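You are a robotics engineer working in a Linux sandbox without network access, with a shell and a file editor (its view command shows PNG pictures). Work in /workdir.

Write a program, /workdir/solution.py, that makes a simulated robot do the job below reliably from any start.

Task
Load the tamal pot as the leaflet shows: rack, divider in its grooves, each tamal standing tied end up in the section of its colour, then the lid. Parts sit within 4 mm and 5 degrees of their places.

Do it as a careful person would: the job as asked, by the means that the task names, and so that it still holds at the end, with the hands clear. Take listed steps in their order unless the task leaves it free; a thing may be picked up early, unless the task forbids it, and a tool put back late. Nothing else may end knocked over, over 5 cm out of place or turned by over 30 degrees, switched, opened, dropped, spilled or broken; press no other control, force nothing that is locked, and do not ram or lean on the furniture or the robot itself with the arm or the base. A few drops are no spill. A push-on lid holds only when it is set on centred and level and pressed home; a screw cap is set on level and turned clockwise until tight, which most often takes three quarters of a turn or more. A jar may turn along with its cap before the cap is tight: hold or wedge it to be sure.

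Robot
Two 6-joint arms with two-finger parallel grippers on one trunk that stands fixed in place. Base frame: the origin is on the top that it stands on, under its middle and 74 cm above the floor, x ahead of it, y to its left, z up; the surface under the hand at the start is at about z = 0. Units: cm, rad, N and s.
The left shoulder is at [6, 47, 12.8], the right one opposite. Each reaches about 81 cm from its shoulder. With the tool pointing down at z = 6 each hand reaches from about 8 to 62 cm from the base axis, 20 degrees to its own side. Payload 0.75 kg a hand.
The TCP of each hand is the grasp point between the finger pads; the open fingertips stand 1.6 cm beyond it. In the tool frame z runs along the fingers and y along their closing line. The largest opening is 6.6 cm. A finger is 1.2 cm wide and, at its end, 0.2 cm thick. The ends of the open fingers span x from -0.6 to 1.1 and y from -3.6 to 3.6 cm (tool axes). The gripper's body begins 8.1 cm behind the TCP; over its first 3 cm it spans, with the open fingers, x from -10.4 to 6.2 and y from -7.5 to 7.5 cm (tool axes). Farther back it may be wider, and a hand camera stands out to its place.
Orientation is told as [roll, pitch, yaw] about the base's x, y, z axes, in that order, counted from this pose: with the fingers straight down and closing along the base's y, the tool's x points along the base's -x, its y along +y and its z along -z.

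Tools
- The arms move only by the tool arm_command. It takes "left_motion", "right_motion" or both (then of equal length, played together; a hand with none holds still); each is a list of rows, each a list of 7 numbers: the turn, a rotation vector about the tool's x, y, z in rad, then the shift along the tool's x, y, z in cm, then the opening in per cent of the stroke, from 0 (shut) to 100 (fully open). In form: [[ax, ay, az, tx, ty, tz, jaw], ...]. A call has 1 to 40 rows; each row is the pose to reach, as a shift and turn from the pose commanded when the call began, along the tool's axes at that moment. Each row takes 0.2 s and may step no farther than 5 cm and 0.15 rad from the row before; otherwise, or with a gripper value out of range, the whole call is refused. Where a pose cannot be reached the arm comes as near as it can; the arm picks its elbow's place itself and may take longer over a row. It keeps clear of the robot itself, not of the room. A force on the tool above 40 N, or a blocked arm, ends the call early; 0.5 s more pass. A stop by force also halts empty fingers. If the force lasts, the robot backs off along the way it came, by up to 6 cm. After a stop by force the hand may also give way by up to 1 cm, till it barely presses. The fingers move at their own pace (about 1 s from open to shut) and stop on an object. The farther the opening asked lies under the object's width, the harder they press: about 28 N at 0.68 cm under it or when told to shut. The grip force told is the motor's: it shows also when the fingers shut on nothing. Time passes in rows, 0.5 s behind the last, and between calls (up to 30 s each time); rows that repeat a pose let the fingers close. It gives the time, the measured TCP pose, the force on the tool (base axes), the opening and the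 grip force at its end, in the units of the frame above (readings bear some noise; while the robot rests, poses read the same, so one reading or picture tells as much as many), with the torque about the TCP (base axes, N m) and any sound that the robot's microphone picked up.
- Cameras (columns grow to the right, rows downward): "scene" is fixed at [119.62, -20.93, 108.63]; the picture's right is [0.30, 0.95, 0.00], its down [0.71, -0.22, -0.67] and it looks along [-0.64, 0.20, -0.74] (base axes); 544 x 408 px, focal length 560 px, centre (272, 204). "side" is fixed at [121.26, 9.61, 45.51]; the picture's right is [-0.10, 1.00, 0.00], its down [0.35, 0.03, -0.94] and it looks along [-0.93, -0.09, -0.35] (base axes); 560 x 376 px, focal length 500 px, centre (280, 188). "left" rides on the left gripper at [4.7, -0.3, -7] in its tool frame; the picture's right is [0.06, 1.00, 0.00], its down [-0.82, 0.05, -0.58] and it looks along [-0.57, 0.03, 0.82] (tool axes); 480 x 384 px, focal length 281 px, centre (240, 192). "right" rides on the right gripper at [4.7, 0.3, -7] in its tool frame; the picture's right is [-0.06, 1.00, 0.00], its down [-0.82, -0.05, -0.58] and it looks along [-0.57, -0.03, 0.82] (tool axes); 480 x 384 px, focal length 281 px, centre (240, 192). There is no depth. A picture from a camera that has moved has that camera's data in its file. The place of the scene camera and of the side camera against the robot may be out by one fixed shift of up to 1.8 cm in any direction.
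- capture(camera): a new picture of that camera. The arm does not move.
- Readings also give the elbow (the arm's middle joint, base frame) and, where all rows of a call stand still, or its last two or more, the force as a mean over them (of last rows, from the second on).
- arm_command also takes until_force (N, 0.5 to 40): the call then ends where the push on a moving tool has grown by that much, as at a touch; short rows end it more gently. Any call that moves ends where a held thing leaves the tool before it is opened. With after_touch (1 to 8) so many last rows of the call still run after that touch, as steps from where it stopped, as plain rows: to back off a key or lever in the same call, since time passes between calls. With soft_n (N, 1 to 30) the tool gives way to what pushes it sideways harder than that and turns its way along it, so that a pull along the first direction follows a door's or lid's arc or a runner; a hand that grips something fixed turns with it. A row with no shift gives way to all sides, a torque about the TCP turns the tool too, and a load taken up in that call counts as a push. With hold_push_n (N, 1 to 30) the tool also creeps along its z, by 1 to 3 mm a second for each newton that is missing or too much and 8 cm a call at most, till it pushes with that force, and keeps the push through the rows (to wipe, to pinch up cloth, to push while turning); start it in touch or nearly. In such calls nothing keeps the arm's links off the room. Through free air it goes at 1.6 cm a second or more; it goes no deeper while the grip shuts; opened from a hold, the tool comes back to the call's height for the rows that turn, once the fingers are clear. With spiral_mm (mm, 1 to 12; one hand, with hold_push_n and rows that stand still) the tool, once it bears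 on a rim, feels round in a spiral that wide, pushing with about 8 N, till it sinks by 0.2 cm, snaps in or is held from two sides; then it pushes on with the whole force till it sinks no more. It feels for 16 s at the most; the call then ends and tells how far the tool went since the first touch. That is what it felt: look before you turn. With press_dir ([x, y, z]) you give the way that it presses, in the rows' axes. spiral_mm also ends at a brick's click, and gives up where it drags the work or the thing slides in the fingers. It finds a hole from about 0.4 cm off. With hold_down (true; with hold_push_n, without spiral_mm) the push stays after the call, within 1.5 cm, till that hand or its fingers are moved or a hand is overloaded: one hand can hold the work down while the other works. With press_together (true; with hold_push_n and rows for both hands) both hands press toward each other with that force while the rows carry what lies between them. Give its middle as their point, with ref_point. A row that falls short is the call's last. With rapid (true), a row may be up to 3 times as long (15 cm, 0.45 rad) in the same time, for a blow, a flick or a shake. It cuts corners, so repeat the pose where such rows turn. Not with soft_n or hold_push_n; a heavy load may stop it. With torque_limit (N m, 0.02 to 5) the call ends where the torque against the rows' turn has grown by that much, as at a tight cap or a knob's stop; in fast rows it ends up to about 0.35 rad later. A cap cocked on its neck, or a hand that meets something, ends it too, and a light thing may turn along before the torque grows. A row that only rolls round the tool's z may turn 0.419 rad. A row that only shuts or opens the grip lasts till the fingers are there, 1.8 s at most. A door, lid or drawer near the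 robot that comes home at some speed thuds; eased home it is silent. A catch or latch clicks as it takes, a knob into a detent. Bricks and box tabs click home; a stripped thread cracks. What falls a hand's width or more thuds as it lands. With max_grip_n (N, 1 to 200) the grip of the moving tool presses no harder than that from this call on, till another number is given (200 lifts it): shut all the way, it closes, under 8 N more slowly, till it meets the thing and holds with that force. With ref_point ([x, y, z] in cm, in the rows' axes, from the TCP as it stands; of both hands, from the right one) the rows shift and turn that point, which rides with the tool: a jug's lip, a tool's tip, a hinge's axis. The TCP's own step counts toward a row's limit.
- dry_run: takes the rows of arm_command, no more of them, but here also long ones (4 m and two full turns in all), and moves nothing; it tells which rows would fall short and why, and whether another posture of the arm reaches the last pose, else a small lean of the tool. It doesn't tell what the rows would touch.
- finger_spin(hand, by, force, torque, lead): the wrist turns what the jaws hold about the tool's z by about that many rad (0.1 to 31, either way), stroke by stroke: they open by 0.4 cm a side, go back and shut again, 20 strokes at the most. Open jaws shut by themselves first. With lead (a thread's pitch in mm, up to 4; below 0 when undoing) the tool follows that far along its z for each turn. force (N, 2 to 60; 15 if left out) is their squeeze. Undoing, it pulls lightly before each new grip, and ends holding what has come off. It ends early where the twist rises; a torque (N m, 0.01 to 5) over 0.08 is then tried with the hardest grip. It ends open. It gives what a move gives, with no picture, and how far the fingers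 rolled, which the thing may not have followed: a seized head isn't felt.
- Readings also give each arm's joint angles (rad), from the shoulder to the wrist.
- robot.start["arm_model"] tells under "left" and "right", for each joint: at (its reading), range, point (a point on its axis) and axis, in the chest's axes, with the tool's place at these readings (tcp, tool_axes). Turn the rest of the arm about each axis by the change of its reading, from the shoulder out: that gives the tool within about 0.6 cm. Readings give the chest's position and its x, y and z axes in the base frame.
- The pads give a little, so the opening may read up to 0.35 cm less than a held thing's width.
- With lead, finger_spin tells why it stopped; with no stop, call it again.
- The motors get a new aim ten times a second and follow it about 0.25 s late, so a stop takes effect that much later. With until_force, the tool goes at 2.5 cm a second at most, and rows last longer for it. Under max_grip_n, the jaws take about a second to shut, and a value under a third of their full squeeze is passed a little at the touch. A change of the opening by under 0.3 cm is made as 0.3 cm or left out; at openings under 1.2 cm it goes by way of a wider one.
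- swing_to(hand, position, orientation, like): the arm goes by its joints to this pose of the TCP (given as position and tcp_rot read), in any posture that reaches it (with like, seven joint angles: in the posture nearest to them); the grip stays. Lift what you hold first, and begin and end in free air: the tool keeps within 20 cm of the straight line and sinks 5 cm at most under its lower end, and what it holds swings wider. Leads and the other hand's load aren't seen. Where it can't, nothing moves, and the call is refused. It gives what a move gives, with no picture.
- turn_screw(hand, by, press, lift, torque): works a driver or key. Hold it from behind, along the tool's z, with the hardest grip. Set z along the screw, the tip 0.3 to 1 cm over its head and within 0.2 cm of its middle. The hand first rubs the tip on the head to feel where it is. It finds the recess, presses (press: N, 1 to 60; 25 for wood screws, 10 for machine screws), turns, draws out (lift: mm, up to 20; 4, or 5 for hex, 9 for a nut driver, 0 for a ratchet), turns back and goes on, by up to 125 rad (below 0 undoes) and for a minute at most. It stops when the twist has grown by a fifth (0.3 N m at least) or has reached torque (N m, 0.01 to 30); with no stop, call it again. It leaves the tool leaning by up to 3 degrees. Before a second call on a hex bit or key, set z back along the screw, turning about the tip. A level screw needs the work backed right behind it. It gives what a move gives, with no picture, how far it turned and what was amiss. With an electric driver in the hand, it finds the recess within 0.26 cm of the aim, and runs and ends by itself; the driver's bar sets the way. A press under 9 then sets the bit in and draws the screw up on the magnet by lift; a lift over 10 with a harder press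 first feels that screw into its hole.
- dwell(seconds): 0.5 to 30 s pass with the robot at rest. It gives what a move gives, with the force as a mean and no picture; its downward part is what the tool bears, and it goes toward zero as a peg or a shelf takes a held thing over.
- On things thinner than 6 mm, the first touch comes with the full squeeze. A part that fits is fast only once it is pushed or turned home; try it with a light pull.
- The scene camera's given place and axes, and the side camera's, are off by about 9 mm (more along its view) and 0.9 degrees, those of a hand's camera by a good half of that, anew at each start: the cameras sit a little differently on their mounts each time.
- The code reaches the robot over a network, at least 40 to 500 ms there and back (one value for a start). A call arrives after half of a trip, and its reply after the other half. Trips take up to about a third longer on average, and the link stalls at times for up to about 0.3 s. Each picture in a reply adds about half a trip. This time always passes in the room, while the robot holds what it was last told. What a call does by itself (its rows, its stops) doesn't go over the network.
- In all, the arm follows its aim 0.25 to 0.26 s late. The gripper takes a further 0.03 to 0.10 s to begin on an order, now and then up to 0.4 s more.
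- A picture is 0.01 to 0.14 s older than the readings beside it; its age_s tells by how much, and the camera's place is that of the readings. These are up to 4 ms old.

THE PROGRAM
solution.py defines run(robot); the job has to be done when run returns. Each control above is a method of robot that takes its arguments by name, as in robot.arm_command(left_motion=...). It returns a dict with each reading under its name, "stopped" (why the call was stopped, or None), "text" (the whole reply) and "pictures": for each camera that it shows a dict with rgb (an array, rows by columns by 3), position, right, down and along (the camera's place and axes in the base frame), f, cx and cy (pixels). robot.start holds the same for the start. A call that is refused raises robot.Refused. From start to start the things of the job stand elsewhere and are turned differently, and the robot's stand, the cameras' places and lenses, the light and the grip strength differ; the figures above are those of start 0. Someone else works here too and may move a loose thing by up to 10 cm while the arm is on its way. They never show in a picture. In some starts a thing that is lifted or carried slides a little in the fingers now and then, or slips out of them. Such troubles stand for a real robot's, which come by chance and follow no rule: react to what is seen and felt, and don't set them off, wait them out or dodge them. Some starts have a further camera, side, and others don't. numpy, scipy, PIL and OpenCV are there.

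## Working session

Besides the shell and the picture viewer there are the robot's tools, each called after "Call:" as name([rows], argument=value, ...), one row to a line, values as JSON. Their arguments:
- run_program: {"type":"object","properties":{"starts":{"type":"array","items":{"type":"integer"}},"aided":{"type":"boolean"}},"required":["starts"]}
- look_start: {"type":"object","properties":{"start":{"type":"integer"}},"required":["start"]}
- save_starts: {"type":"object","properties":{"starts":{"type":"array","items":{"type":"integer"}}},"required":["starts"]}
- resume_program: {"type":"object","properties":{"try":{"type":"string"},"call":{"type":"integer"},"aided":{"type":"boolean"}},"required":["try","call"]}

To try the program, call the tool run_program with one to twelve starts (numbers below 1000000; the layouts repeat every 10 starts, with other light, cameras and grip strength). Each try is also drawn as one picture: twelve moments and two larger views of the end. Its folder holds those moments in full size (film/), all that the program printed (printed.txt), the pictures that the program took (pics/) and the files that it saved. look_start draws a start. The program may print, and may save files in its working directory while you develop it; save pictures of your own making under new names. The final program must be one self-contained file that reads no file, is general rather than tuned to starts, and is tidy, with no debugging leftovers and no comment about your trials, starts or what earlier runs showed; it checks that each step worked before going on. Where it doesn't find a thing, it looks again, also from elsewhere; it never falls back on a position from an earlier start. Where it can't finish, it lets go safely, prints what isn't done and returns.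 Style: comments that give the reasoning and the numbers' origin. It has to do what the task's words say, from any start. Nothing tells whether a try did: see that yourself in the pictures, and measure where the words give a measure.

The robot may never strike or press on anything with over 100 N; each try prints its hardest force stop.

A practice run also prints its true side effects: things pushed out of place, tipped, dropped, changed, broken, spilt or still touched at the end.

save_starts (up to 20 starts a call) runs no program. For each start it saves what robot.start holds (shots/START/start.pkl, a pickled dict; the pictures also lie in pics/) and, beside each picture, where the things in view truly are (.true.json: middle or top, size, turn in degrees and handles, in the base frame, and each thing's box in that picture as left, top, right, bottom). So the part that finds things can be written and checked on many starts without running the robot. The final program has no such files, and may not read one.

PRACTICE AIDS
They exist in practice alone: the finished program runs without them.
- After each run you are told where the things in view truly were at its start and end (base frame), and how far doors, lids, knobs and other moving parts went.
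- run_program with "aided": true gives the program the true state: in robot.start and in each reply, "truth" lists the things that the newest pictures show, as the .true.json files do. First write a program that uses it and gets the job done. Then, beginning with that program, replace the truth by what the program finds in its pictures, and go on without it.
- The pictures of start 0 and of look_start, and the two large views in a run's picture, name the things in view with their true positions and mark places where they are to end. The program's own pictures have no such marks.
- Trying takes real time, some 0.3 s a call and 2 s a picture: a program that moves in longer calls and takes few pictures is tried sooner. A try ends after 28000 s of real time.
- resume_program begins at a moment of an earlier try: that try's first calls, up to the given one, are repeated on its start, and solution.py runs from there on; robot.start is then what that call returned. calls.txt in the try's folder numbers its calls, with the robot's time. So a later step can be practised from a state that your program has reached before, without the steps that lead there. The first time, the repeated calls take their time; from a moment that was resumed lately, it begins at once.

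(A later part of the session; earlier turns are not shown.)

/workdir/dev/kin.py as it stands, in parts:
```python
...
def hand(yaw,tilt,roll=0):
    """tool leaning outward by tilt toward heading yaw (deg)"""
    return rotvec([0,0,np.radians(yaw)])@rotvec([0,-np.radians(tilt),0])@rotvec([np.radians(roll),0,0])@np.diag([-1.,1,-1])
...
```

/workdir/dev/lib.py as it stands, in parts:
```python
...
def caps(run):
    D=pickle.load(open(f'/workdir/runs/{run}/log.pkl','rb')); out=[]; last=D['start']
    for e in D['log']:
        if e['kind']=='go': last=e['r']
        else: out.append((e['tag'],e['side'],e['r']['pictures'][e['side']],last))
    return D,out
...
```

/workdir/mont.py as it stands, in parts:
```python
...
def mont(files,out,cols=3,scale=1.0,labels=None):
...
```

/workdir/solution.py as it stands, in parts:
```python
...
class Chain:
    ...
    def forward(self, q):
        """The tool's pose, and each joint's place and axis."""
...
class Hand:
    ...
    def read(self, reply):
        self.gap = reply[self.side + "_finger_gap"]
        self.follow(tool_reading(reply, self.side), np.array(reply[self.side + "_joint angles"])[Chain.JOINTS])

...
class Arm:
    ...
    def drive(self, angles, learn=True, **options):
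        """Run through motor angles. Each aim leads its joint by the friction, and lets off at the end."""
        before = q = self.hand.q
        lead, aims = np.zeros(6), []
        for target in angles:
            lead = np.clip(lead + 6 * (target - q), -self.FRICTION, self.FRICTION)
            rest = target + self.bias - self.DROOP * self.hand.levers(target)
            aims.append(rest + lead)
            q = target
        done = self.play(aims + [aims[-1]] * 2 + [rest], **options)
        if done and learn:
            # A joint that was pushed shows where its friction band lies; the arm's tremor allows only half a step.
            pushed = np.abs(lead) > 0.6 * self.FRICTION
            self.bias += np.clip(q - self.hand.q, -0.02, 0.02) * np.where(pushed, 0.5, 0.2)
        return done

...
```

```bash
cd /workdir && cut -c1-220 runs/012_start5/printed.txt | head -60; SC=1.4 COLS=3 python dev/replay.py 012 48 49 59 60 70 71 >/dev/null; ls runs/012_start5/pics | head -50
```

```text
fingers right 0.64 0.88 [-0.88  0.17  1.01]
4 see  r  | rack d2.19 sc0.70 sh0.94 su1.6
6 see  r  | pot d0.48 sc0.74 sh0.96 su1.3
8 see  r  | rack d0.40 sc0.76 sh0.96 su0.8
fingers left 0.64 0.83 [ 0.64 -0.17 -0.2 ]
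10 see  l  | pot d2.23 sc0.70 sh0.92 su1.6
12 see  l  | pot d0.70 sc0.76 sh0.84 su0.9
14 see  r  | rack d0.20 sc0.67 sh0.90 su0.4
gap 0.71 25.0 [0.0, 1.2, -0.9]
18 see  r  | rack d0.26 sc0.62 sh0.92 su0.5
20 see  r  | rack d0.02 sc0.59 sh0.89 su0.8
21 see  l  | pot d0.09 sc0.61 sh0.82 su0.6 | rack d0.23 sc0.69 sh0.83 su0.4
21    rack in pot [ 0.21  0.03 12.44] tilt [-0.71  0.04] yaw -89.58 truth [([27.8, -1.3, 19.9], 135.0, 1)] [[27.9, -1.1, 7.0]] [-1.5, -2.2, -2.8]
33   down rack in pot [0.21 0.02 0.41] tilt [-0.38 -0.04] yaw -89.87 truth [([27.8, -1.3, 19.9], 135.0, 1)] [[27.9, -1.1, 7.0]] [-1.1, -1.5, -2.0]
38 see  r  | pot d0.48 sc0.76 sh0.94 su0.9 | rack d0.28 sc0.73 sh0.88 su0.7
38    rack in pot [0.16 0.07 0.4 ] tilt [-0.06 -0.3 ] yaw -90.75 truth [([27.8, -1.2, 7.9], 134.0, 0)] [[27.9, -1.1, 7.0]] 
40 see  l  | divider d0.44 sc0.60 sh0.79 su1.0
42 see  l  | divider d0.23 sc0.68 sh0.88 su1.7
49 see  l  | divider d0.12 sc0.66 sh0.84 su2.0
gap 0.14 25.2 [-1.9, 1.1, 0.0]
55 see  l  | divider d0.26 sc0.48 sh0.74 su0.6
[51.03  1.52  3.45] 0.21259344316140702 [([50.3, 3.4, 8.1], -165.0, 1)] [ 0.2  -7.63 -4.28  3.23 -2.06  0.63] 0.13
57 see  l  | divider d0.07 sc0.49 sh0.82 su1.1
58 see  r  | pot d0.06 sc0.73 sh0.93 su0.6 | divider d0.22 sc0.56 sh0.73 su2.8 | rack d0.09 sc0.73 sh0.89 su0.6
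58    divider in pot [ 0.04  0.32 14.73] tilt [ 0.8  -0.79] yaw -179.25 truth [([29.4, 0.1, 20.6], 135.0, 1)] [[27.9, -1.1, 7.0]] [2.1, -1.3, 0.6]
60   post divider in pot [-0.07 -0.03 12.6 ] tilt [ 0.17 -0.28] yaw 179.76 truth [([29.4, 0.1, 20.6], 135.0, 1)] [[27.9, -1.1, 7.0]] [-2.9, 1.4, -2.1]
63 see  r  | pot d0.05 sc0.69 sh0.91 su0.5 | divider d0.16 sc0.61 sh0.66 su1.3
64 see  l  | divider d0.07 sc0.47 sh0.85 su1.5
64   rim divider in pot [-0.02  0.16 11.3 ] tilt [-0.41 -0.87] yaw -179.90 truth [([29.3, 0.3, 17.2], 135.0, 1)] [[27.9, -1.1, 7.0]] [0.1, -0.1, -1.1]
     grip [ 1.08 -0.01  7.47] [-0.46 -0.49 -0.01]
69 see  r  | pot d0.05 sc0.69 sh0.88 su0.7 | divider d0.15 sc0.61 sh0.75 su0.8
70 see  l  | divider d0.07 sc0.47 sh0.80 su1.5
70   ribs divider in pot [0.01 0.19 9.13] tilt [0.18 0.32] yaw -179.85 truth [([29.4, 0.2, 15.1], 135.0, 1)] [[27.9, -1.2, 7.0]] [1.6, -1.5, -0.6]
     grip [ 1.1  -0.03  7.47] [-0.29 -0.31 -0.26]
75   post divider in pot [ 0.11 -0.17 12.08] tilt [0.23 0.34] yaw 179.87 truth [([29.4, 0.2, 15.1], 135.0, 1)] [[27.9, -1.2, 7.0]] [-0.6, 2.0, -3.5]
82 see  r  | pot d0.05 sc0.70 sh0.93 su0.4 | divider d0.17 sc0.64 sh0.79 su1.1
83 see  l  | divider d0.07 sc0.49 sh0.82 su1.3
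83   rim divider in pot [-0.09  0.33 11.32] tilt [ 0.34 -0.33] yaw 179.78 truth [([29.5, 0.2, 17.2], 134.0, 1)] [[27.9, -1.2, 7.0]] [0.4, 1.0, -1.6]
     grip [ 1.14 -0.06  7.48] [ 0.09  0.08 -0.08]
87 see  r  | pot d0.04 sc0.69 sh0.89 su0.7 | divider d0.14 sc0.63 sh0.83 su1.0
88 see  l  | divider d0.07 sc0.51 sh0.88 su1.0
88   ribs divider in pot [0.09 0.08 9.56] tilt [ 0.35 -0.44] yaw -179.45 truth [([29.2, 0.2, 15.5], 135.0, 1)] [[27.9, -1.2, 7.0]] [-0.2, 2.7, -2.1]
     grip [ 1.16 -0.02  7.49] [-0.41  0.4  -0.23]
93   post divider in pot [-0.01  0.37 12.82] tilt [-0.4  -0.66] yaw -179.83 truth [([29.2, 0.2, 15.5], 135.0, 1)] [[27.9, -1.2, 7.0]] [2.6, -3.0, 2.8]
103 see  r  | pot d0.04 sc0.70 sh0.92 su0.4 | divider d0.17 sc0.42 sh0.53 su4.1
104 see  l  | divider d0.07 sc0.27 sh0.24 su4.3 REJ
104   rim divider in pot [ 0.33  0.33 11.56] tilt [-2.52  0.12] yaw 179.21 truth [([29.2, 0.1, 17.1], 134.0, 6)] [[27.9, -1.2, 7.0]] [0.6, -1.9, -1.9]
     grip [ 1.13 -0.    7.45] [ 0.42 -1.63 -0.09]
114 see  r  | pot d0.04 sc0.68 sh0.83 su0.8 | divider d0.17 sc0.37 sh0.41 su3.4 REJ
115 see  l  | divider d0.13 sc0.29 sh0.40 su6.7 REJ
115   ribs divider in pot [-0.26  0.48 10.55] tilt [-0.17 -1.01] yaw -179.78 truth [([29.4, 0.2, 16.3], 134.0, 9)] [[27.9, -1.2, 7.0]] [3.1, 3.5, 12.3]
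     grip [ 1.13 -0.    7.45] [ 0.42 -1.63 -0.09]
125   post divider in pot [-0.23  0.06 12.18] tilt [0.22 0.17] yaw -180.00 truth [([29.4, 0.2, 16.3], 134.0, 9)] [[27.9, -1.2, 7.0]] [1.4, 0.1, 0.0]
134 see  r  | pot d0.04 sc0.69 sh0.86 su0.4 | divider d0.22 sc0.43 sh0.47 su3.1
135 see  l  | divider d0.10 sc0.27 sh0.46 su6.4 REJ
135   rim divider in pot [-0.12 -0.02 11.69] tilt [-1.58  1.22] yaw 179.40 truth [([29.2, 0.3, 17.1], 134.0, 8)] [[27.9, -1.2, 7.0]] [1.0, -1.1, -1.1]
     grip [ 1.11 -0.05  7.36] [ 2.03 -3.18 -0.26]
145 see  r  | pot d0.04 sc0.68 sh0.86 su0.5 | divider d0.20 sc0.40 sh0.40 su2.1 REJ
146 see  l  | divider d0.15 sc0.23 sh0.17 su5.2 REJ
146   ribs divider in pot [-0.38  0.48 10.73] tilt [-0.41 -1.44] yaw -179.59 truth [([29.3, 0.2, 16.3], 135.0, 9)] [[27.9, -1.2, 7.0]] [3.1, 2.8, 10.1]
000_left.json
000_left.png
000_right.json
000_right.png
000_scene.json
000_scene.png
000_side.json
000_side.png
005_right.json
005_right.png
007_right.json
007_right.png
010_right.json
010_right.png
013_left.json
013_left.png
015_left.json
015_left.png
018_right.json
018_right.png
023_right.json
023_right.png
026_right.json
026_right.png
027_left.json
027_left.png
049_right.json
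049_right.png
052_left.json
052_left.png
054_left.json
054_left.png
063_left.json
063_left.png
070_left.json
070_left.png
073_left.json
073_left.png
074_right.json
074_right.png
081_right.json
081_right.png
082_left.json
082_left.png
088_right.json
088_right.png
089_left.json
089_left.png
104_right.json
104_right.png
```

```bash
cd /workdir && SC=1.4 COLS=3 python dev/replay.py 012 63 69 87 103 114 115 >/dev/null
```

```text
(no output)
```

View /workdir/tmp/m.png

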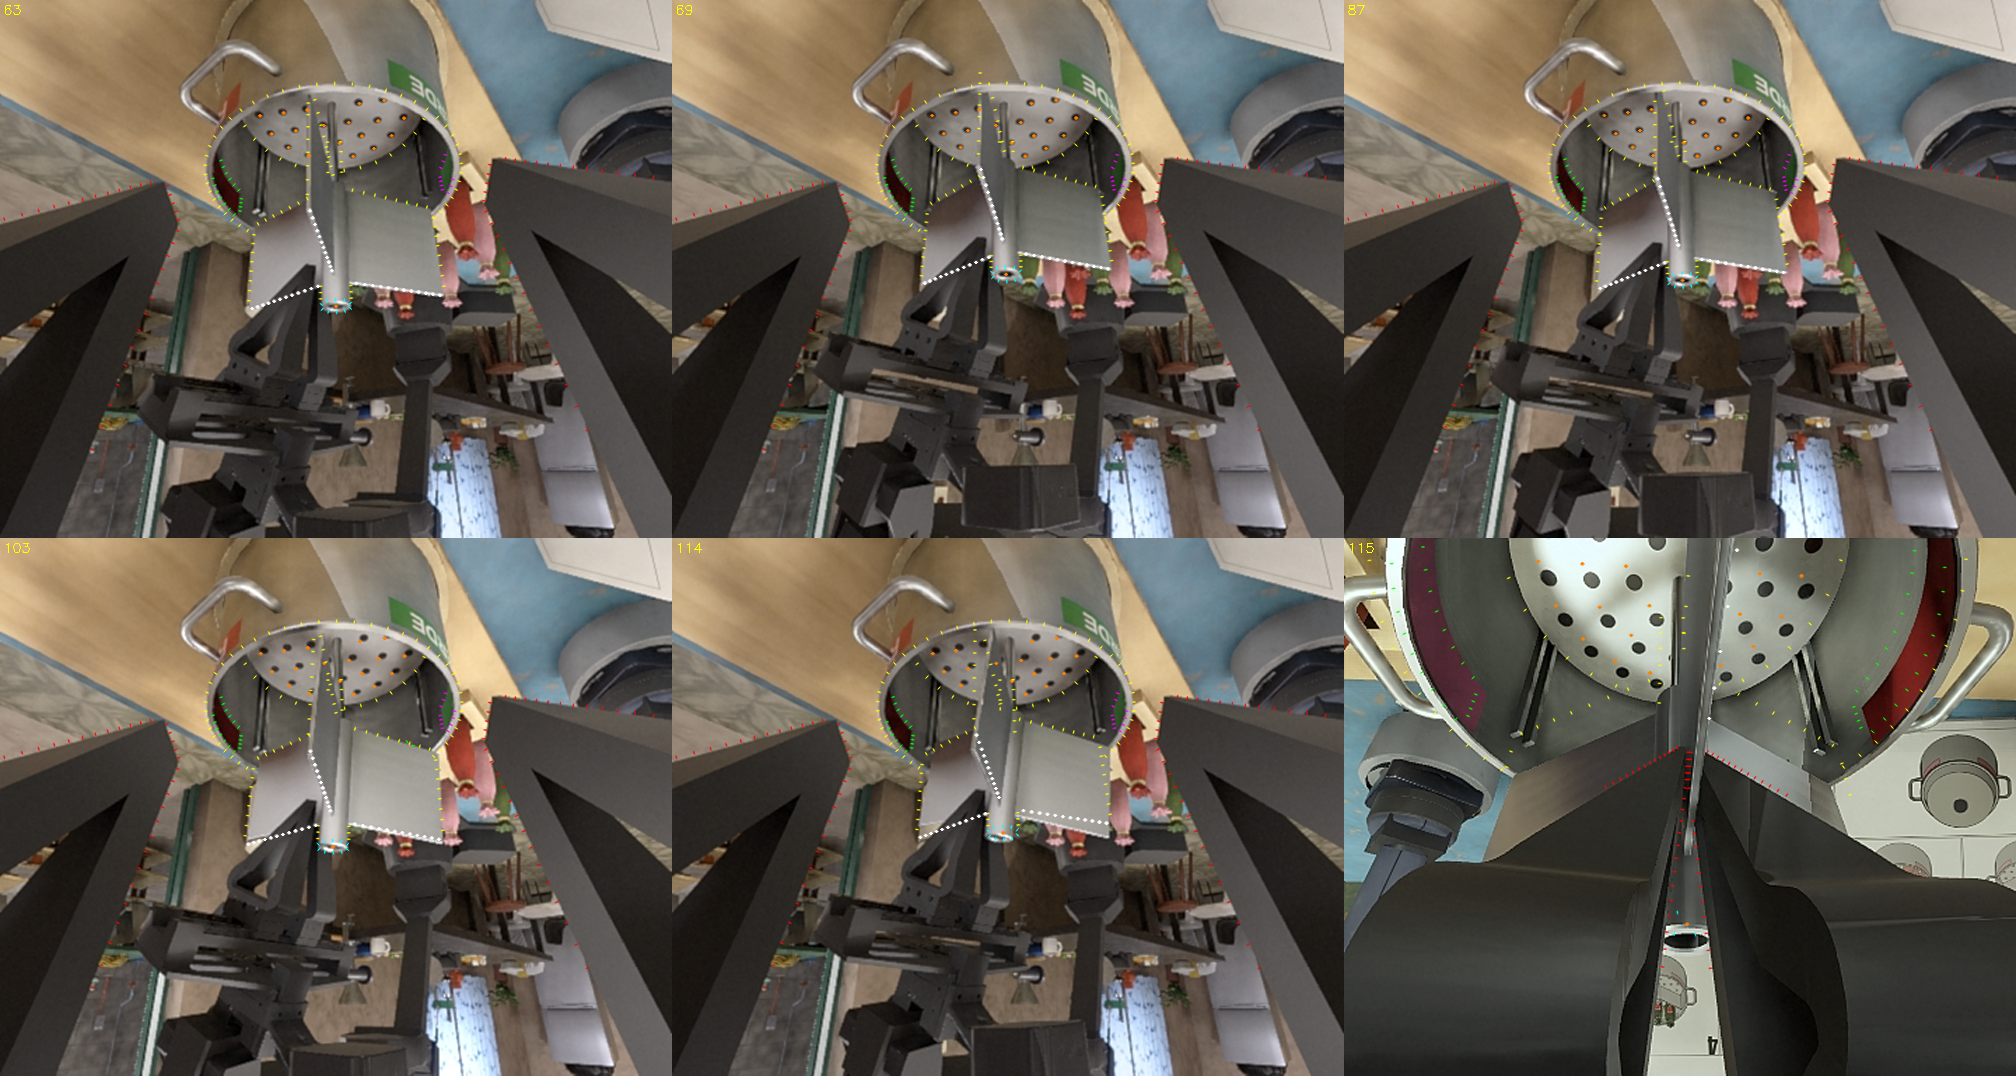

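```bash
cd /workdir && cat > dev/v8.py <<'E'
import sys,pickle,numpy as np
sys.argv=[sys.argv[0]]+sys.argv[1:]
src=open('/workdir/runs/012_start5/solution.py').read()
src=src.replace("        if done and learn:","        print('   drive',len(self.robot.log),self.side[0],len(angles),'err',(self.hand.q-q)*1000,'mm',10*(self.chain.forward(self.hand.q)[0].t-self.chain.forward(q)[0].t),'bias',self.bias*1000,self.reply[self.side+'_force'])\n        if done and learn:")
open('/workdir/tmp/s.py','w').write(src)
E
python dev/v8.py; python dev/replay.py 012 tmp/s.py | grep drive | sed -n 28,85p | cut -c1-200
python - <<'E'
import cv2,glob
f=sorted(glob.glob('/workdir/runs/012_start5/pics/*left.png'))
print(f[10:22])
im=cv2.imread([x for x in f if '089' in x][0]); 
cv2.imwrite('/workdir/tmp/z.png',cv2.resize(im[40:240,40:440],None,fx=4.5,fy=4.5,interpolation=cv2.INTER_CUBIC))
E
```

```text
   drive 45 l 1 err [ 2.32  4.08  2.28  4.73 -3.86 -7.19] mm [-1.39 -1.63 -2.85] bias [ 0.1  -3.38  4.89  2.2  -3.41 -1.75] [1.4, -1.1, 0.1]
   drive 46 l 1 err [-1.49  1.73  2.46 -0.87 -0.94  2.5 ] mm [ 0.41  1.07 -1.95] bias [-1.06 -5.42  3.75 -0.16 -2.63  1.84] [2.0, -1.5, 0.0]
   drive 47 l 1 err [ 1.45  2.33  3.87 -2.7  -0.57  2.8 ] mm [-0.98  0.27 -2.95] bias [-0.32 -6.28  2.52  0.27 -2.16  0.59] [-1.5, 1.1, -1.3]
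   drive 48 l 1 err [-1.67  2.78  0.5   2.95  1.95 -5.45] mm [-0.08  0.67 -1.85] bias [-1.04 -7.45  0.58  1.62 -1.87 -0.8 ] [-0.3, 1.3, -0.5]
   drive 50 l 1 err [ 0.6  -3.7  -1.93  0.18  5.11 -1.99] mm [-0.67 -0.14  2.68] bias [-0.21 -8.84  0.33  0.15 -2.85  1.92] [-2.8, 2.9, -1.5]
   drive 51 l 1 err [-0.73 -3.18 -1.85 -0.42 -2.9   4.85] mm [ 1.24 -0.24  2.79] bias [-0.51 -6.99  1.3   0.06 -5.41  2.91] [-1.4, 1.4, 0.6]
   drive 52 l 1 err [-0.73 -1.62  3.41  0.6   0.01 -1.74] mm [-0.26  0.66 -0.21] bias [-0.14 -5.4   2.22  0.14 -3.96  0.49] [0.5, 0.0, 0.5]
   drive 54 l 4 err [ 0.14  6.08  9.6  -6.77 -3.81  1.45] mm [-0.2   1.71 -7.37] bias [ 0.22 -4.59  0.52 -0.16 -3.96  1.36] [0.2, -0.4, -1.7]
   drive 56 l 26 err [-0.38 -3.14 -0.94 -0.97 -3.49  1.57] mm [ 0.58 -0.23  1.87] bias [ 0.2  -7.63 -4.28  3.23 -2.06  0.63] [2.1, -1.3, 0.6]
   drive 59 l 3 err [-0.13  1.29  0.99 -1.61 -0.47 -0.22] mm [ 0.35  0.12 -1.09] bias [ 0.38 -6.06 -3.81  3.71 -0.31 -0.15] [0.2, 1.7, -2.9]
   drive 60 l 14 err [ 0.56 -4.11 -0.97 -3.56  2.34 -3.24] mm [-0.13  0.77  2.05] bias [ 0.45 -6.71 -4.31  4.52 -0.08 -0.05] [-2.9, 1.4, -2.1]
   drive 61 l 2 err [ 0.64  0.02 -2.57 -1.97 -1.28 -2.25] mm [ 0.38 -0.47  0.62] bias [ 0.45 -6.71 -4.31  4.52 -0.08 -0.05] [2.3, -1.0, 0.8]
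   drive 62 l 20 err [-0.09 -6.19  3.34  2.64 -1.77 -1.98] mm [-0.72  0.24  2.39] bias [ 0.13 -6.71 -3.02  5.5   0.56  1.08] [0.1, -0.1, -1.1]
   drive 65 l 2 err [ 0.88 -6.34  9.8  -0.2  -2.2   2.86] mm [-1.32  1.06  0.23] bias [ 0.13 -6.71 -3.02  5.5   0.56  1.08] [0.9, -1.0, -1.0]
   drive 66 l 1 err [ 1.26 -5.94  1.44 -1.45  3.17  2.28] mm [-1.12  0.86  2.44] bias [-0.31 -3.55 -7.92  5.6   1.66 -0.35] [-2.1, 2.7, -1.5]
   drive 67 l 1 err [-1.04  2.04 -7.01 -0.42  3.6   2.21] mm [ 0.88 -0.14  1.04] bias [-0.94 -0.57 -8.64  5.89  0.08 -1.49] [-0.2, 1.9, -0.4]
   drive 68 l 24 err [-1.48  4.94  3.09  0.48 -5.82 -4.43] mm [ 1.16 -0.41 -3.4 ] bias [-0.42 -1.59 -5.13  6.1  -1.72 -2.6 ] [1.6, -1.5, -0.6]
   drive 71 l 9 err [-0.25  8.01 -7.45  0.38  6.07 -3.3 ] mm [ 0.42 -0.34 -1.88] bias [-0.42 -1.59 -5.13  6.1  -1.72 -2.6 ] [-0.6, 1.3, -1.1]
   drive 72 l 1 err [ -2.04   7.41 -11.03   1.82   2.8   -2.16] mm [ 1.64 -0.92 -0.32] bias [-0.3  -5.6  -1.41  5.91 -4.76 -0.95] [1.5, -1.7, -0.2]
   drive 73 l 1 err [ 1.56  5.15 -4.08 -0.69 -3.09 -0.4 ] mm [ 0.34 -1.62 -1.42] bias [ 0.72 -9.3   4.1   5.   -6.15  0.13] [2.0, -2.5, -0.7]
   drive 74 l 1 err [-0.14  4.99 -0.63  0.63  1.46  3.01] mm [ 0.14 -0.22 -2.32] bias [ -0.06 -11.88   6.14   5.35  -4.61   0.33] [2.4, -2.6, -0.4]
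   drive 75 l 14 err [ 2.26 -0.65 10.34 -3.25 -2.82 -1.66] mm [-1.16  0.55 -3.07] bias [  0.01 -14.37   6.46   5.03  -5.34  -1.18] [-0.6, 2.0, -3.5]
   drive 76 l 1 err [  0.27  -5.3   13.45  -0.38 -15.21  -0.68] mm [ 0.25 -0.56 -1.28] bias [  0.01 -14.37   6.46   5.03  -5.34  -1.18] [2.9, -4.2, 0.5]
   drive 77 l 1 err [ 0.23 -4.89  6.44  1.07 -1.06 -0.37] mm [-0.95  0.74  0.63] bias [ -0.12 -11.72  -0.26   5.22   2.27  -0.84] [0.6, -2.6, -0.7]
   drive 78 l 1 err [ 0.44 -6.03  7.1  -0.88 -0.42 -0.03] mm [-0.95  1.14  0.84] bias [-0.17 -9.28 -3.48  4.69  2.8  -0.65] [-1.4, 2.7, -3.1]
   drive 79 l 1 err [-0.16 -0.44 -7.78 -1.63  1.93 -1.84] mm [ 0.75 -0.36  2.44] bias [-0.26 -6.26 -7.03  5.13  3.   -0.65] [1.5, -2.3, -0.3]
   drive 80 l 1 err [ 0.08 -0.3   1.74  1.44  1.08 -0.42] mm [-0.54  0.24 -0.26] bias [-0.23 -6.04 -3.14  5.95  2.04 -0.28] [1.6, -1.3, -0.2]
   drive 81 l 20 err [-3.66 -2.93 -1.05  1.86 -2.22 -6.09] mm [1.65 0.36 2.01] bias [-0.24 -5.98 -4.01  5.23  1.5  -0.07] [0.4, 1.0, -1.6]
   drive 84 l 2 err [-1.47  5.34 -8.9  -1.65  4.54 -2.44] mm [ 1.46 -0.19 -0.18] bias [-0.24 -5.98 -4.01  5.23  1.5  -0.07] [2.7, -0.2, 0.1]
   drive 85 l 1 err [-1.16  5.2  -2.29 -0.2   1.12 -2.39] mm [ 0.86 -0.09 -1.98] bias [ 0.49 -8.65  0.43  6.05 -0.77  1.15] [1.3, -2.4, -1.1]
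   drive 86 l 24 err [ 0.94 -3.84  5.52 -0.85 -0.45  1.42] mm [-0.97  0.73  0.19] bias [  1.07 -11.25   1.58   6.15  -1.33   2.35] [-0.2, 2.7, -2.1]
   drive 89 l 8 err [ -3.6  -10.93  10.97   4.75  -6.67   3.07] mm [0.2  1.26 2.77] bias [  1.07 -11.25   1.58   6.15  -1.33   2.35] [1.3, -1.8, -0.4]
   drive 90 l 1 err [  1.35 -11.03  11.56  -3.05  -0.72  -3.12] mm [-1.63  1.87  1.87] bias [ 2.87 -5.79 -3.9   3.77  2.    0.81] [-2.8, 3.0, -1.8]
   drive 91 l 1 err [-0.26 -2.27  4.07  0.54  1.05 -0.32] mm [-0.53  0.77 -0.03] bias [ 2.2  -0.27 -9.68  5.3   2.36  2.37] [-1.3, 2.0, -2.2]
   drive 92 l 1 err [ 0.29 -0.03  0.26 -1.87 -0.43  0.66] mm [ 0.17  0.07 -0.23] bias [  2.33   0.86 -11.71   5.03   1.84   2.53] [-0.9, 1.9, -3.1]
   drive 93 l 14 err [-3.41 -1.55 -8.98  5.2  -1.75 -0.49] mm [ 1.69 -0.86  4.02] bias [  2.27   0.88 -11.84   5.97   2.05   2.4 ] [2.6, -3.0, 2.8]
   drive 94 l 2 err [ -3.73  -6.08 -17.11   6.35   2.37   5.26] mm [ 1.69 -0.88  8.89] bias [  2.27   0.88 -11.84   5.97   2.05   2.4 ] [0.5, 1.0, 3.2]
   drive 95 l 2 err [ -3.58  -6.28 -16.76   6.48   2.98   0.04] mm [ 1.49 -0.78  8.89] bias [ 4.13  3.92 -3.29  2.79  0.87 -0.23] [0.5, 0.6, 6.8]
   drive 96 l 2 err [ -6.55  -7.73 -10.61   6.22  -2.06   1.41] mm [ 2.89 -0.08  7.79] bias [ 5.92  7.06  5.09 -0.45 -0.63 -0.25] [2.9, 1.4, 9.8]
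   drive 97 l 2 err [  6.54  14.4   10.33 -10.57  -4.81   0.73] mm [ -1.21  -0.87 -11.41] bias [ 9.2  10.93 10.4  -3.56  0.41 -0.53] [3.4, -2.0, 3.5]
   drive 98 l 2 err [ 2.56 12.67  4.69 -5.56  1.69 -2.91] mm [-0.41  0.03 -8.41] bias [ 5.93  3.73  5.23  1.73  2.81 -0.9 ] [1.0, -1.0, -1.5]
   drive 99 l 2 err [ 0.59  4.1   7.87 -1.75 -3.59  0.54] mm [-0.12  0.13 -4.61] bias [ 4.65 -2.61  2.89  4.51  1.96  0.56] [1.1, -1.7, -0.9]
   drive 100 l 1 err [ 0.79  4.67  3.81  0.29 -0.1  -2.94] mm [-0.52 -0.07 -3.51] bias [ 4.35 -4.65 -1.05  5.38  3.76  0.29] [0.8, -1.5, -0.4]
   drive 101 l 1 err [ 1.11  3.88 -1.01 -3.02  7.06  6.04] mm [-0.62  0.83 -2.01] bias [ 3.96 -6.99 -2.95  5.24  3.81  1.76] [-0.5, -0.1, -1.2]
   drive 102 l 20 err [ 2.01 -1.86  1.31 -1.05  0.32 -3.36] mm [-1.02 -0.05  0.45] bias [ 3.4  -8.93 -2.45  6.75  2.4  -1.26] [0.6, -1.9, -1.9]
   drive 105 l 2 err [ -2.77 -10.64   2.46   6.61  -3.76  -1.4 ] mm [0.09 0.24 5.26] bias [ 3.4  -8.93 -2.45  6.75  2.4  -1.26] [0.0, -0.6, 0.5]
   drive 106 l 1 err [-0.96 -7.41 -4.89  0.49  7.34  0.36] mm [-0.3   1.09  5.26] bias [ 4.79 -3.61 -3.68  3.44  4.28 -0.56] [0.2, 0.6, -0.2]
   drive 107 l 1 err [-1.85 -7.22  3.21 -1.13 -3.99 -2.96] mm [0.9  0.7  2.64] bias [ 5.27  0.1  -1.23  3.19  0.61 -0.74] [0.1, 3.6, -0.7]
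   drive 108 l 1 err [-2.33 -1.34 -6.19 -0.21  5.57 -0.08] mm [1.01 0.71 2.52] bias [ 6.19  3.7  -2.84  3.76  2.61 -0.14] [1.4, 0.4, 2.2]
   drive 109 l 1 err [-5.65 -2.22  1.57  1.65 -1.61 -1.41] mm [2.31 1.23 0.8 ] bias [ 7.36  4.37  0.26  3.86 -0.18 -0.11] [0.7, 2.2, 4.0]
   drive 110 l 1 err [-4.9   0.01 -3.   -0.03  2.93 -0.61] mm [2.21 1.23 0.89] bias [10.18  5.48 -0.53  3.53  0.63  0.18] [1.0, 2.4, 2.0]
   drive 111 l 1 err [-4.91 -2.58  1.69 -0.38 -1.34 -0.58] mm [2.21 1.34 0.78] bias [12.63  5.48  0.97  3.55 -0.84  0.48] [-0.7, 3.8, 0.9]
   drive 112 l 1 err [-4.76 -2.45  1.5  -0.35 -0.9  -1.32] mm [2.11 1.34 0.77] bias [15.08  5.99  0.12  3.62 -0.17  0.77] [0.5, 4.5, 1.4]
   drive 113 l 24 err [ -5.29 -10.93 -14.26   0.34   8.49   0.89] mm [2.46 1.1  9.94] bias [17.47  7.22 -0.63  3.8   0.28  1.43] [3.1, 3.5, 12.3]
   drive 116 l 6 err [11.52  6.34 11.75 -3.09 -5.81  1.13] mm [-4.82 -2.51 -6.98] bias [17.47  7.22 -0.63  3.8   0.28  1.43] [1.2, 0.4, -1.5]
   drive 117 l 2 err [ 6.46  8.41  4.68 -2.73 -2.44 -1.11] mm [-2.23 -1.74 -5.9 ] bias [11.71  4.05 -6.5   5.34  3.19  0.86] [0.4, 0.4, -1.7]
   drive 118 l 2 err [ 6.46  3.4  -1.03  1.03 -2.15  0.91] mm [-2.63 -2.33 -1.31] bias [ 8.47 -0.15 -8.84  6.71  4.4   1.42] [3.3, -3.3, 1.0]
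   drive 119 l 1 err [ 1.24  3.    4.5   2.26  1.86 -4.92] mm [-1.33  0.07 -2.72] bias [ 5.25 -1.85 -8.33  6.2   5.48  0.96] [-0.1, -1.3, -0.7]
['/workdir/runs/012_start5/pics/089_left.png', '/workdir/runs/012_start5/pics/105_left.png', '/workdir/runs/012_start5/pics/111_left.png', '/workdir/runs/012_start5/pics/129_left.png', '/workdir/runs/012_start5/pics/142_left.png', '/workdir/runs/012_start5/pics/164_left.png', '/workdir/runs/012_start5/pics/177_left.png', '/workdir/runs/012_start5/pics/191_left.png', '/workdir/runs/012_start5/pics/203_left.png']
```

View /workdir/tmp/z.png

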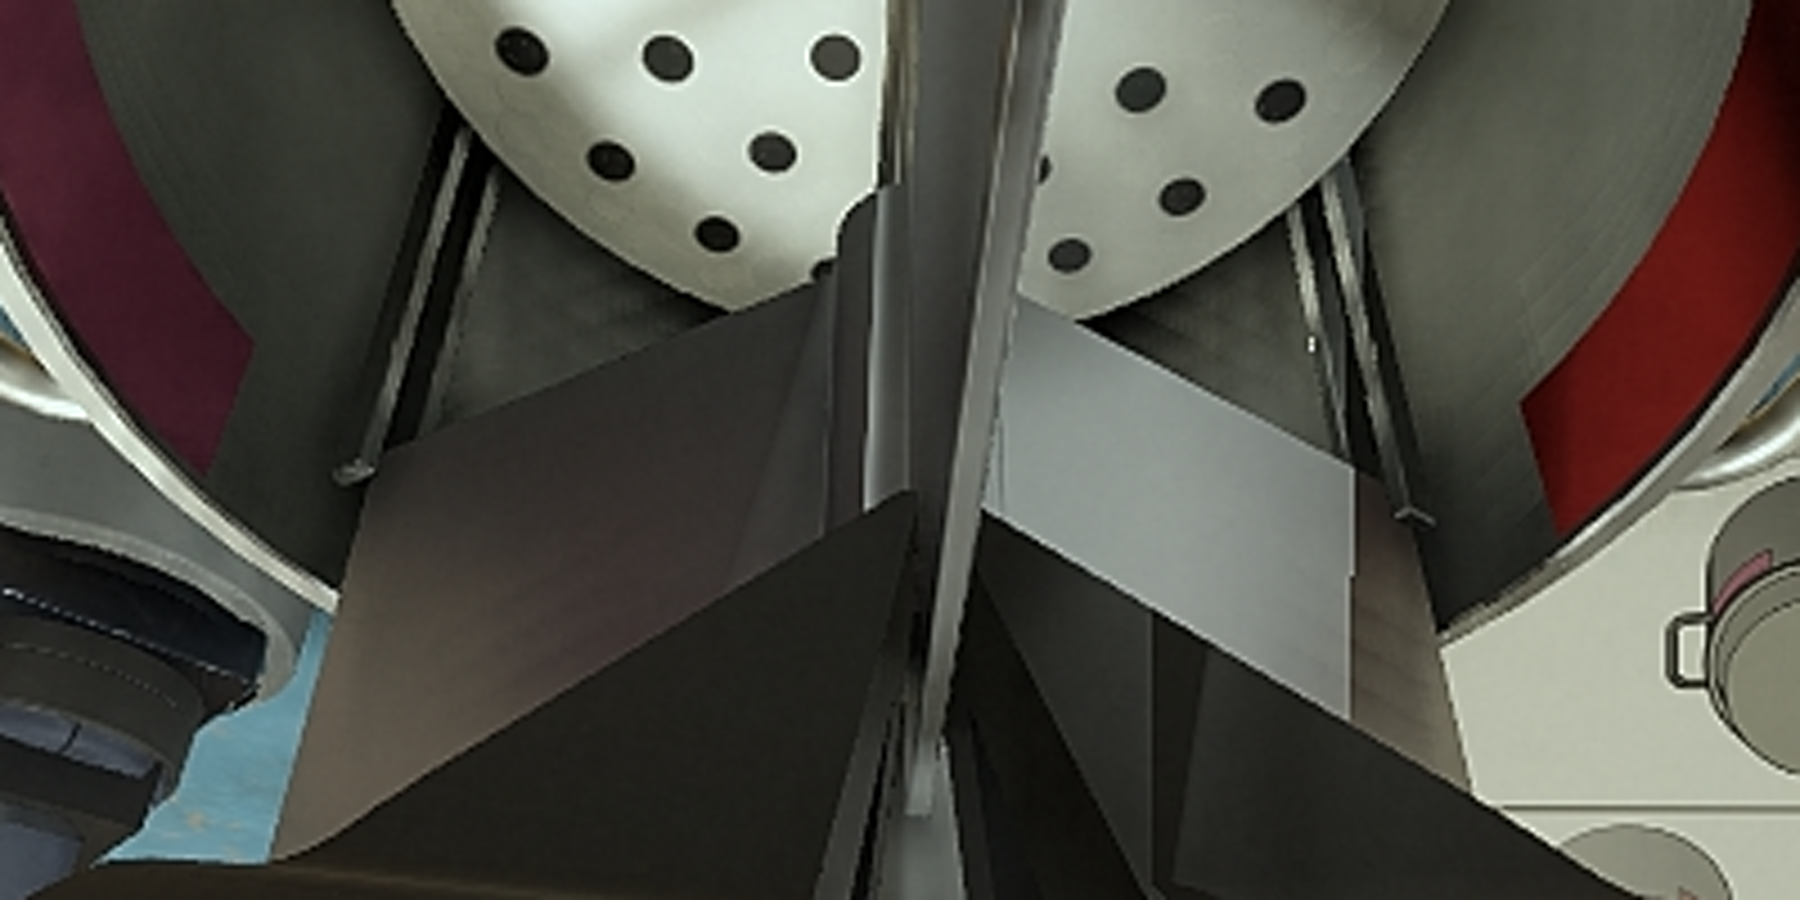

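```bash
cd /workdir && cat dev/lib.py; ls runs/004_start4/ runs/004_start4/pics | head -70; cat mont.py; cat dev/dims.py | head -40
```

```text
import glob as _g,sys,pickle,json,time
sys.path.insert(0,'/workdir')
from mont import mont
exec(compile(''.join(open(f).read() for f in sorted(_g.glob('/workdir/src/p[1-9]*.py'))),'src','exec'))
np.set_printoptions(precision=2,suppress=True,linewidth=170)
def caps(run):
    D=pickle.load(open(f'/workdir/runs/{run}/log.pkl','rb')); out=[]; last=D['start']
    for e in D['log']:
        if e['kind']=='go': last=e['r']
        else: out.append((e['tag'],e['side'],e['r']['pictures'][e['side']],last))
    return D,out
COL=[(0,255,255),(0,0,255),(255,255,0),(0,255,0),(255,0,255),(255,128,0),(0,128,255),(0,0,255)]
def overlay(S,pic,things,scale=2,poses=None,crop=None):
    im=cv2.resize((pic.rgb[...,::-1]**0.85*255).astype(np.uint8),None,fx=scale,fy=scale,interpolation=cv2.INTER_CUBIC)
    for i,t in enumerate(things):
        pose=poses[i] if poses else t.pose
        o=S.visible(pic,t,pose); at,n,d=S.drawn(pic,o,pose); cl=pic.clear(at)|(t is pic.fingers)
        for a,b,k,c in zip(at,n,o.kind,cl):
            if not np.all(np.abs(a)<2000): continue
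            p=(a+.5)*scale-.5
            cv2.line(im,tuple(np.int32(p*16)),tuple(np.int32((p+(0 if k>=LINE else 3)*b)*16)),COL[k] if c else (128,128,128),2 if k>=LINE else 1,cv2.LINE_AA,4)
    return im
runs/004_start4/:
calls.txt
film
film.png
log.pkl
pics
printed.txt
solution.py

runs/004_start4/pics:
000_left.json
000_left.png
000_right.json
000_right.png
000_scene.json
000_scene.png
000_side.json
000_side.png
003_right.json
003_right.png
006_right.json
006_right.png
008_right.json
008_right.png
010_right.json
010_right.png
013_right.json
013_right.png
015_right.json
015_right.png
018_right.json
018_right.png
020_right.json
020_right.png
023_right.json
023_right.png
025_right.json
025_right.png
028_right.json
028_right.png
030_right.json
030_right.png
033_right.json
033_right.png
039_right.json
039_right.png
042_right.json
042_right.png
046_right.json
046_right.png
050_right.json
050_right.png
054_right.json
054_right.png
058_right.json
058_right.png
060_right.json
060_right.png
063_right.json
063_right.png
065_right.json
065_right.png
069_right.json
069_right.png
071_right.json
071_right.png
074_right.json
074_right.png
077_right.json
077_right.png
import sys,cv2,numpy as np
def mont(files,out,cols=3,scale=1.0,labels=None):
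    ims=[cv2.imread(f) if isinstance(f,str) else f for f in files]
    ims=[cv2.resize(i,None,fx=scale,fy=scale,interpolation=cv2.INTER_CUBIC if scale>1 else cv2.INTER_AREA) for i in ims]
    h=max(i.shape[0] for i in ims); w=max(i.shape[1] for i in ims)
    rows=(len(ims)+cols-1)//cols
    M=np.zeros((rows*h,cols*w,3),np.uint8)
    for k,i in enumerate(ims):
        r,c=divmod(k,cols); M[r*h:r*h+i.shape[0],c*w:c*w+i.shape[1]]=i
        lab=labels[k] if labels else (files[k].replace('/pics','')[-28:] if isinstance(files[k],str) else str(k))
        cv2.putText(M,lab,(c*w+3,r*h+14),cv2.FONT_HERSHEY_SIMPLEX,0.45,(0,255,255),1)
    cv2.imwrite(out,M)
if __name__=='__main__':
    mont(sys.argv[4:],sys.argv[1],int(sys.argv[2]),float(sys.argv[3]))
from lib import *
_oi=Outline.__init__
def oi(self,curves): _oi(self,curves); self.index=np.arange(len(self.points))
Outline.__init__=oi
class DimSight(Sight):
    def setup(s,spec):
        s.spec={}
        for t,items in spec.items():
            s.spec[t]=[]
            for name,sd in items:
                k=None
                if '.' in name: name,k=name.split('.'); k=int(k)
                v=getattr(t,name); s.spec[t].append((name,k,v if k is None else v[k],s.belief.add([sd]).start))
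    def apply(s,t,bump=None):
        for name,k,v0,i in s.spec.get(t,[]):
            v=v0+s.belief.x[i]+(0.01 if i==bump else 0)
            if k is not None: l=list(getattr(t,name)); l[k]=v; v=tuple(l)
            setattr(t,name,v)
    def measure(s,pic,t,pose,reach):
        s.apply(t); p=Sight.measure(s,pic,t,pose,reach); eye=pose.inverse()(pic.camera.pose.t); o=t.outline(eye)
        idx=[int(np.argmin(norm(o.points-P)+10*(o.curve!=c))) for P,c in zip(p['points'],p['curve'])]
        p['base']=p['points'].copy(); p['x0']=s.belief.x.copy(); p['dP']={}
        for name,k,v0,i in s.spec.get(t,[]):
            s.apply(t,i); o2=t.outline(eye); j=np.searchsorted(o2.index,o.index[idx]).clip(0,len(o2.index)-1)
            p['dP'][i]=(o2.points[j]-o.points[idx])/0.01*(o2.index[j]==o.index[idx])[:,None]
        s.apply(t); return p
    def misses(s,pic,p):
        p['points']=p['base']+sum(d*(s.belief.x[i]-p['x0'][i]) for i,d in p['dP'].items())
        m,J=Sight.misses(s,pic,p); pose=p['thing'].pose; a=pic.project(pose(p['points']))
        for i,d in p['dP'].items(): J[:,i]=np.sum((pic.project(pose(p['points']+0.01*d))-a)*p['normals'],1)/0.01
        return m,J
    def report(s):
        for t,l in s.spec.items():
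            s.apply(t); print(t.name,' '.join('%s%s=%.2f(%.2f)'%(n,'' if k is None else k,v0+s.belief.x[i],np.sqrt(s.belief.P[i,i])) for n,k,v0,i in l))
```

```bash
cd /workdir/dev && cat > v9.py <<'E'
from lib import *
D,C=caps('004_start4')
print([c[0] for c in C])
ims=[(c[2]['rgb'][...,::-1]) for c in C if c[0].startswith('tray')]
mont(ims,'/workdir/tmp/m.png',2,2.0)
E
python v9.py; cat t9.py
```

```text
['rack0', 'rack1', 'rack2', 'rack3', 'rack4', 'rack5', 'rack6', 'rack7', 'rack9', 'rack10', 'rack11', 'rack12', 'rack13', 'step3', 'step5', 'step7', 'step10', 'step12', 'jaw50', 'jaw20', 'jaw0', 'jaw100', 'lid0', 'lid1', 'lid2', 'div0', 'pot0', 'pot1', 'pot2', 'pot3', 'pot4', 'pot5', 'pot6', 'pot7', 'pot8', 'pot9', 'div1', 'div2', 'div3', 'div4', 'div5', 'tray0', 'tray1', 'tray2', 'tray3', 'jaw50', 'jaw20', 'jaw0', 'jaw100']
from dims import *
D,C=caps('004_start4')
pot,rack,div,lid=Pot('pot'),Rack('rack'),Divider('div'),Lid('lid')
lid.SHOULDER_Z=4.1; lid.FLANGE_Z=1.18; div.VANE=7.4; lid.FOOT=8.13; lid.SHOULDER=7.6; lid.FLANGE=8.8; lid.KNOB=1.3; div.LENGTH=8.45; div.HUB=.88; rack.DECK=2.6; rack.DISCS=(); rack.RADIUS=7.75; rack.HOLES=(2.17,4.19,6.2)
pot.BEAD=8.9; pot.TUBES=((8.65,0,11.5),); lid.TUBES=((7.8, 1.2, 2.5), (7.5, 2.5, 4.0), (1.2, 6.2, 7.3))
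if len(sys.argv)>1: Hand.REST=Hand.REST*4
for it in range(3):
    B=Belief(); H={s:Hand(B,D['start'],s) for s in('left','right')}; F={s:Fingers(H[s]) for s in H}; S=DimSight(B)
    for t,xy,yaw in((pot,(27.95,-1.1),225),(rack,(42.8,-18),135),(div,(50.74,1.18),105),(lid,(62.8,-16.8),0)):
        t.frame=Frame(B,Pose(turn_z(yaw),(*xy,1.2)),spread_of([.04,.04,.01],.01,.1)); S.things.append(t)
    S.setup({pot:[(n,.2) for n in('BEAD','BEAD_Z','BAND_R','BAND_LOW')]+[('BAND_HIGH',.08),('BAND_HALF',1)],rack:[('DECK',.4),('RADIUS',.1),('HOLES.0',.1),('HOLES.1',.1),('HOLES.2',.1),('POST',.1)],
       div:[('LENGTH',.2),('VANE',.3),('HUB',.1),('HEIGHT',.03)],lid:[(n,.3) for n in('FLANGE_Z','FOOT','SHOULDER','SHOULDER_Z','KNOB','KNOB_LOW')]+[('FLANGE',.1),('HEIGHT',.1)],
       **{F[s]:[('TIP_NEAR.0',.001)] for s in F}})
    seen=set(); ims=[];labs=[]
    for tag,side,data,last in C:
        h=H[side]; h.read(last); h.follow(camera_reading(data)@h.mount.inverse(),h.q)
        pic=Picture(data,h.camera,F[side])
        if side not in seen:
            seen.add(side); B.x[h.camera.block][:3]={'right':[.44,.29,-.55],'left':[.18,.1,-.47]}[side]
            for k in range(2): 
                P=B.P.copy(); S.fit(pic,{F[side]:h.pose}); 
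                if k==0: B.P=P
        t={'rac':rack,'pot':pot,'div':div,'lid':lid}.get(tag[:3])
        if t is None: continue
        sc,pose=S.search(pic,t,t.pose,2,3 if t.SYMMETRY else 0)
        x,P=B.x.copy(),B.P.copy(); S.fit(pic,{t:pose}); g={o:o.pose for o in S.things}
        g={o:p for o,p in g.items() if pic.clear(pic.project(p(S.visible(pic,o,p).points))).sum()>25}
        x1=B.x.copy(); cam1=pic.camera.pose; B.x,B.P=x,P; move=pic.camera.pose@cam1.inverse()
        r=S.fit(pic,{o:move@p for o,p in g.items()}|({F[side]:h.pose} if tag in('rack6','pot7','pot1','div3') else {}))
        if it==2:
            print(tag,{o.name:round(float(v),2) for o,v in r.items()},'surprise %.1f'%S.surprise,np.degrees(B.x[h.rest]))
            if tag in('rack1','lid0','lid2','div0','pot5','pot7','div4','div5','rack12'): ims.append(overlay(S,pic,S.things+[F[side]],1.3)); labs.append(tag)
    S.report() if it==2 else [S.apply(t) for t in S.things]
    if it<2: continue
    for s,h in H.items(): print(s,np.degrees(B.x[h.offset]),np.degrees(B.x[h.sag])*10,B.x[h.camera.block][:3],np.degrees(B.x[h.camera.block][3:]))
    print([t.pose.t for t in S.things])
mont(ims,'../tmp/m.png',3,1,labs)
```

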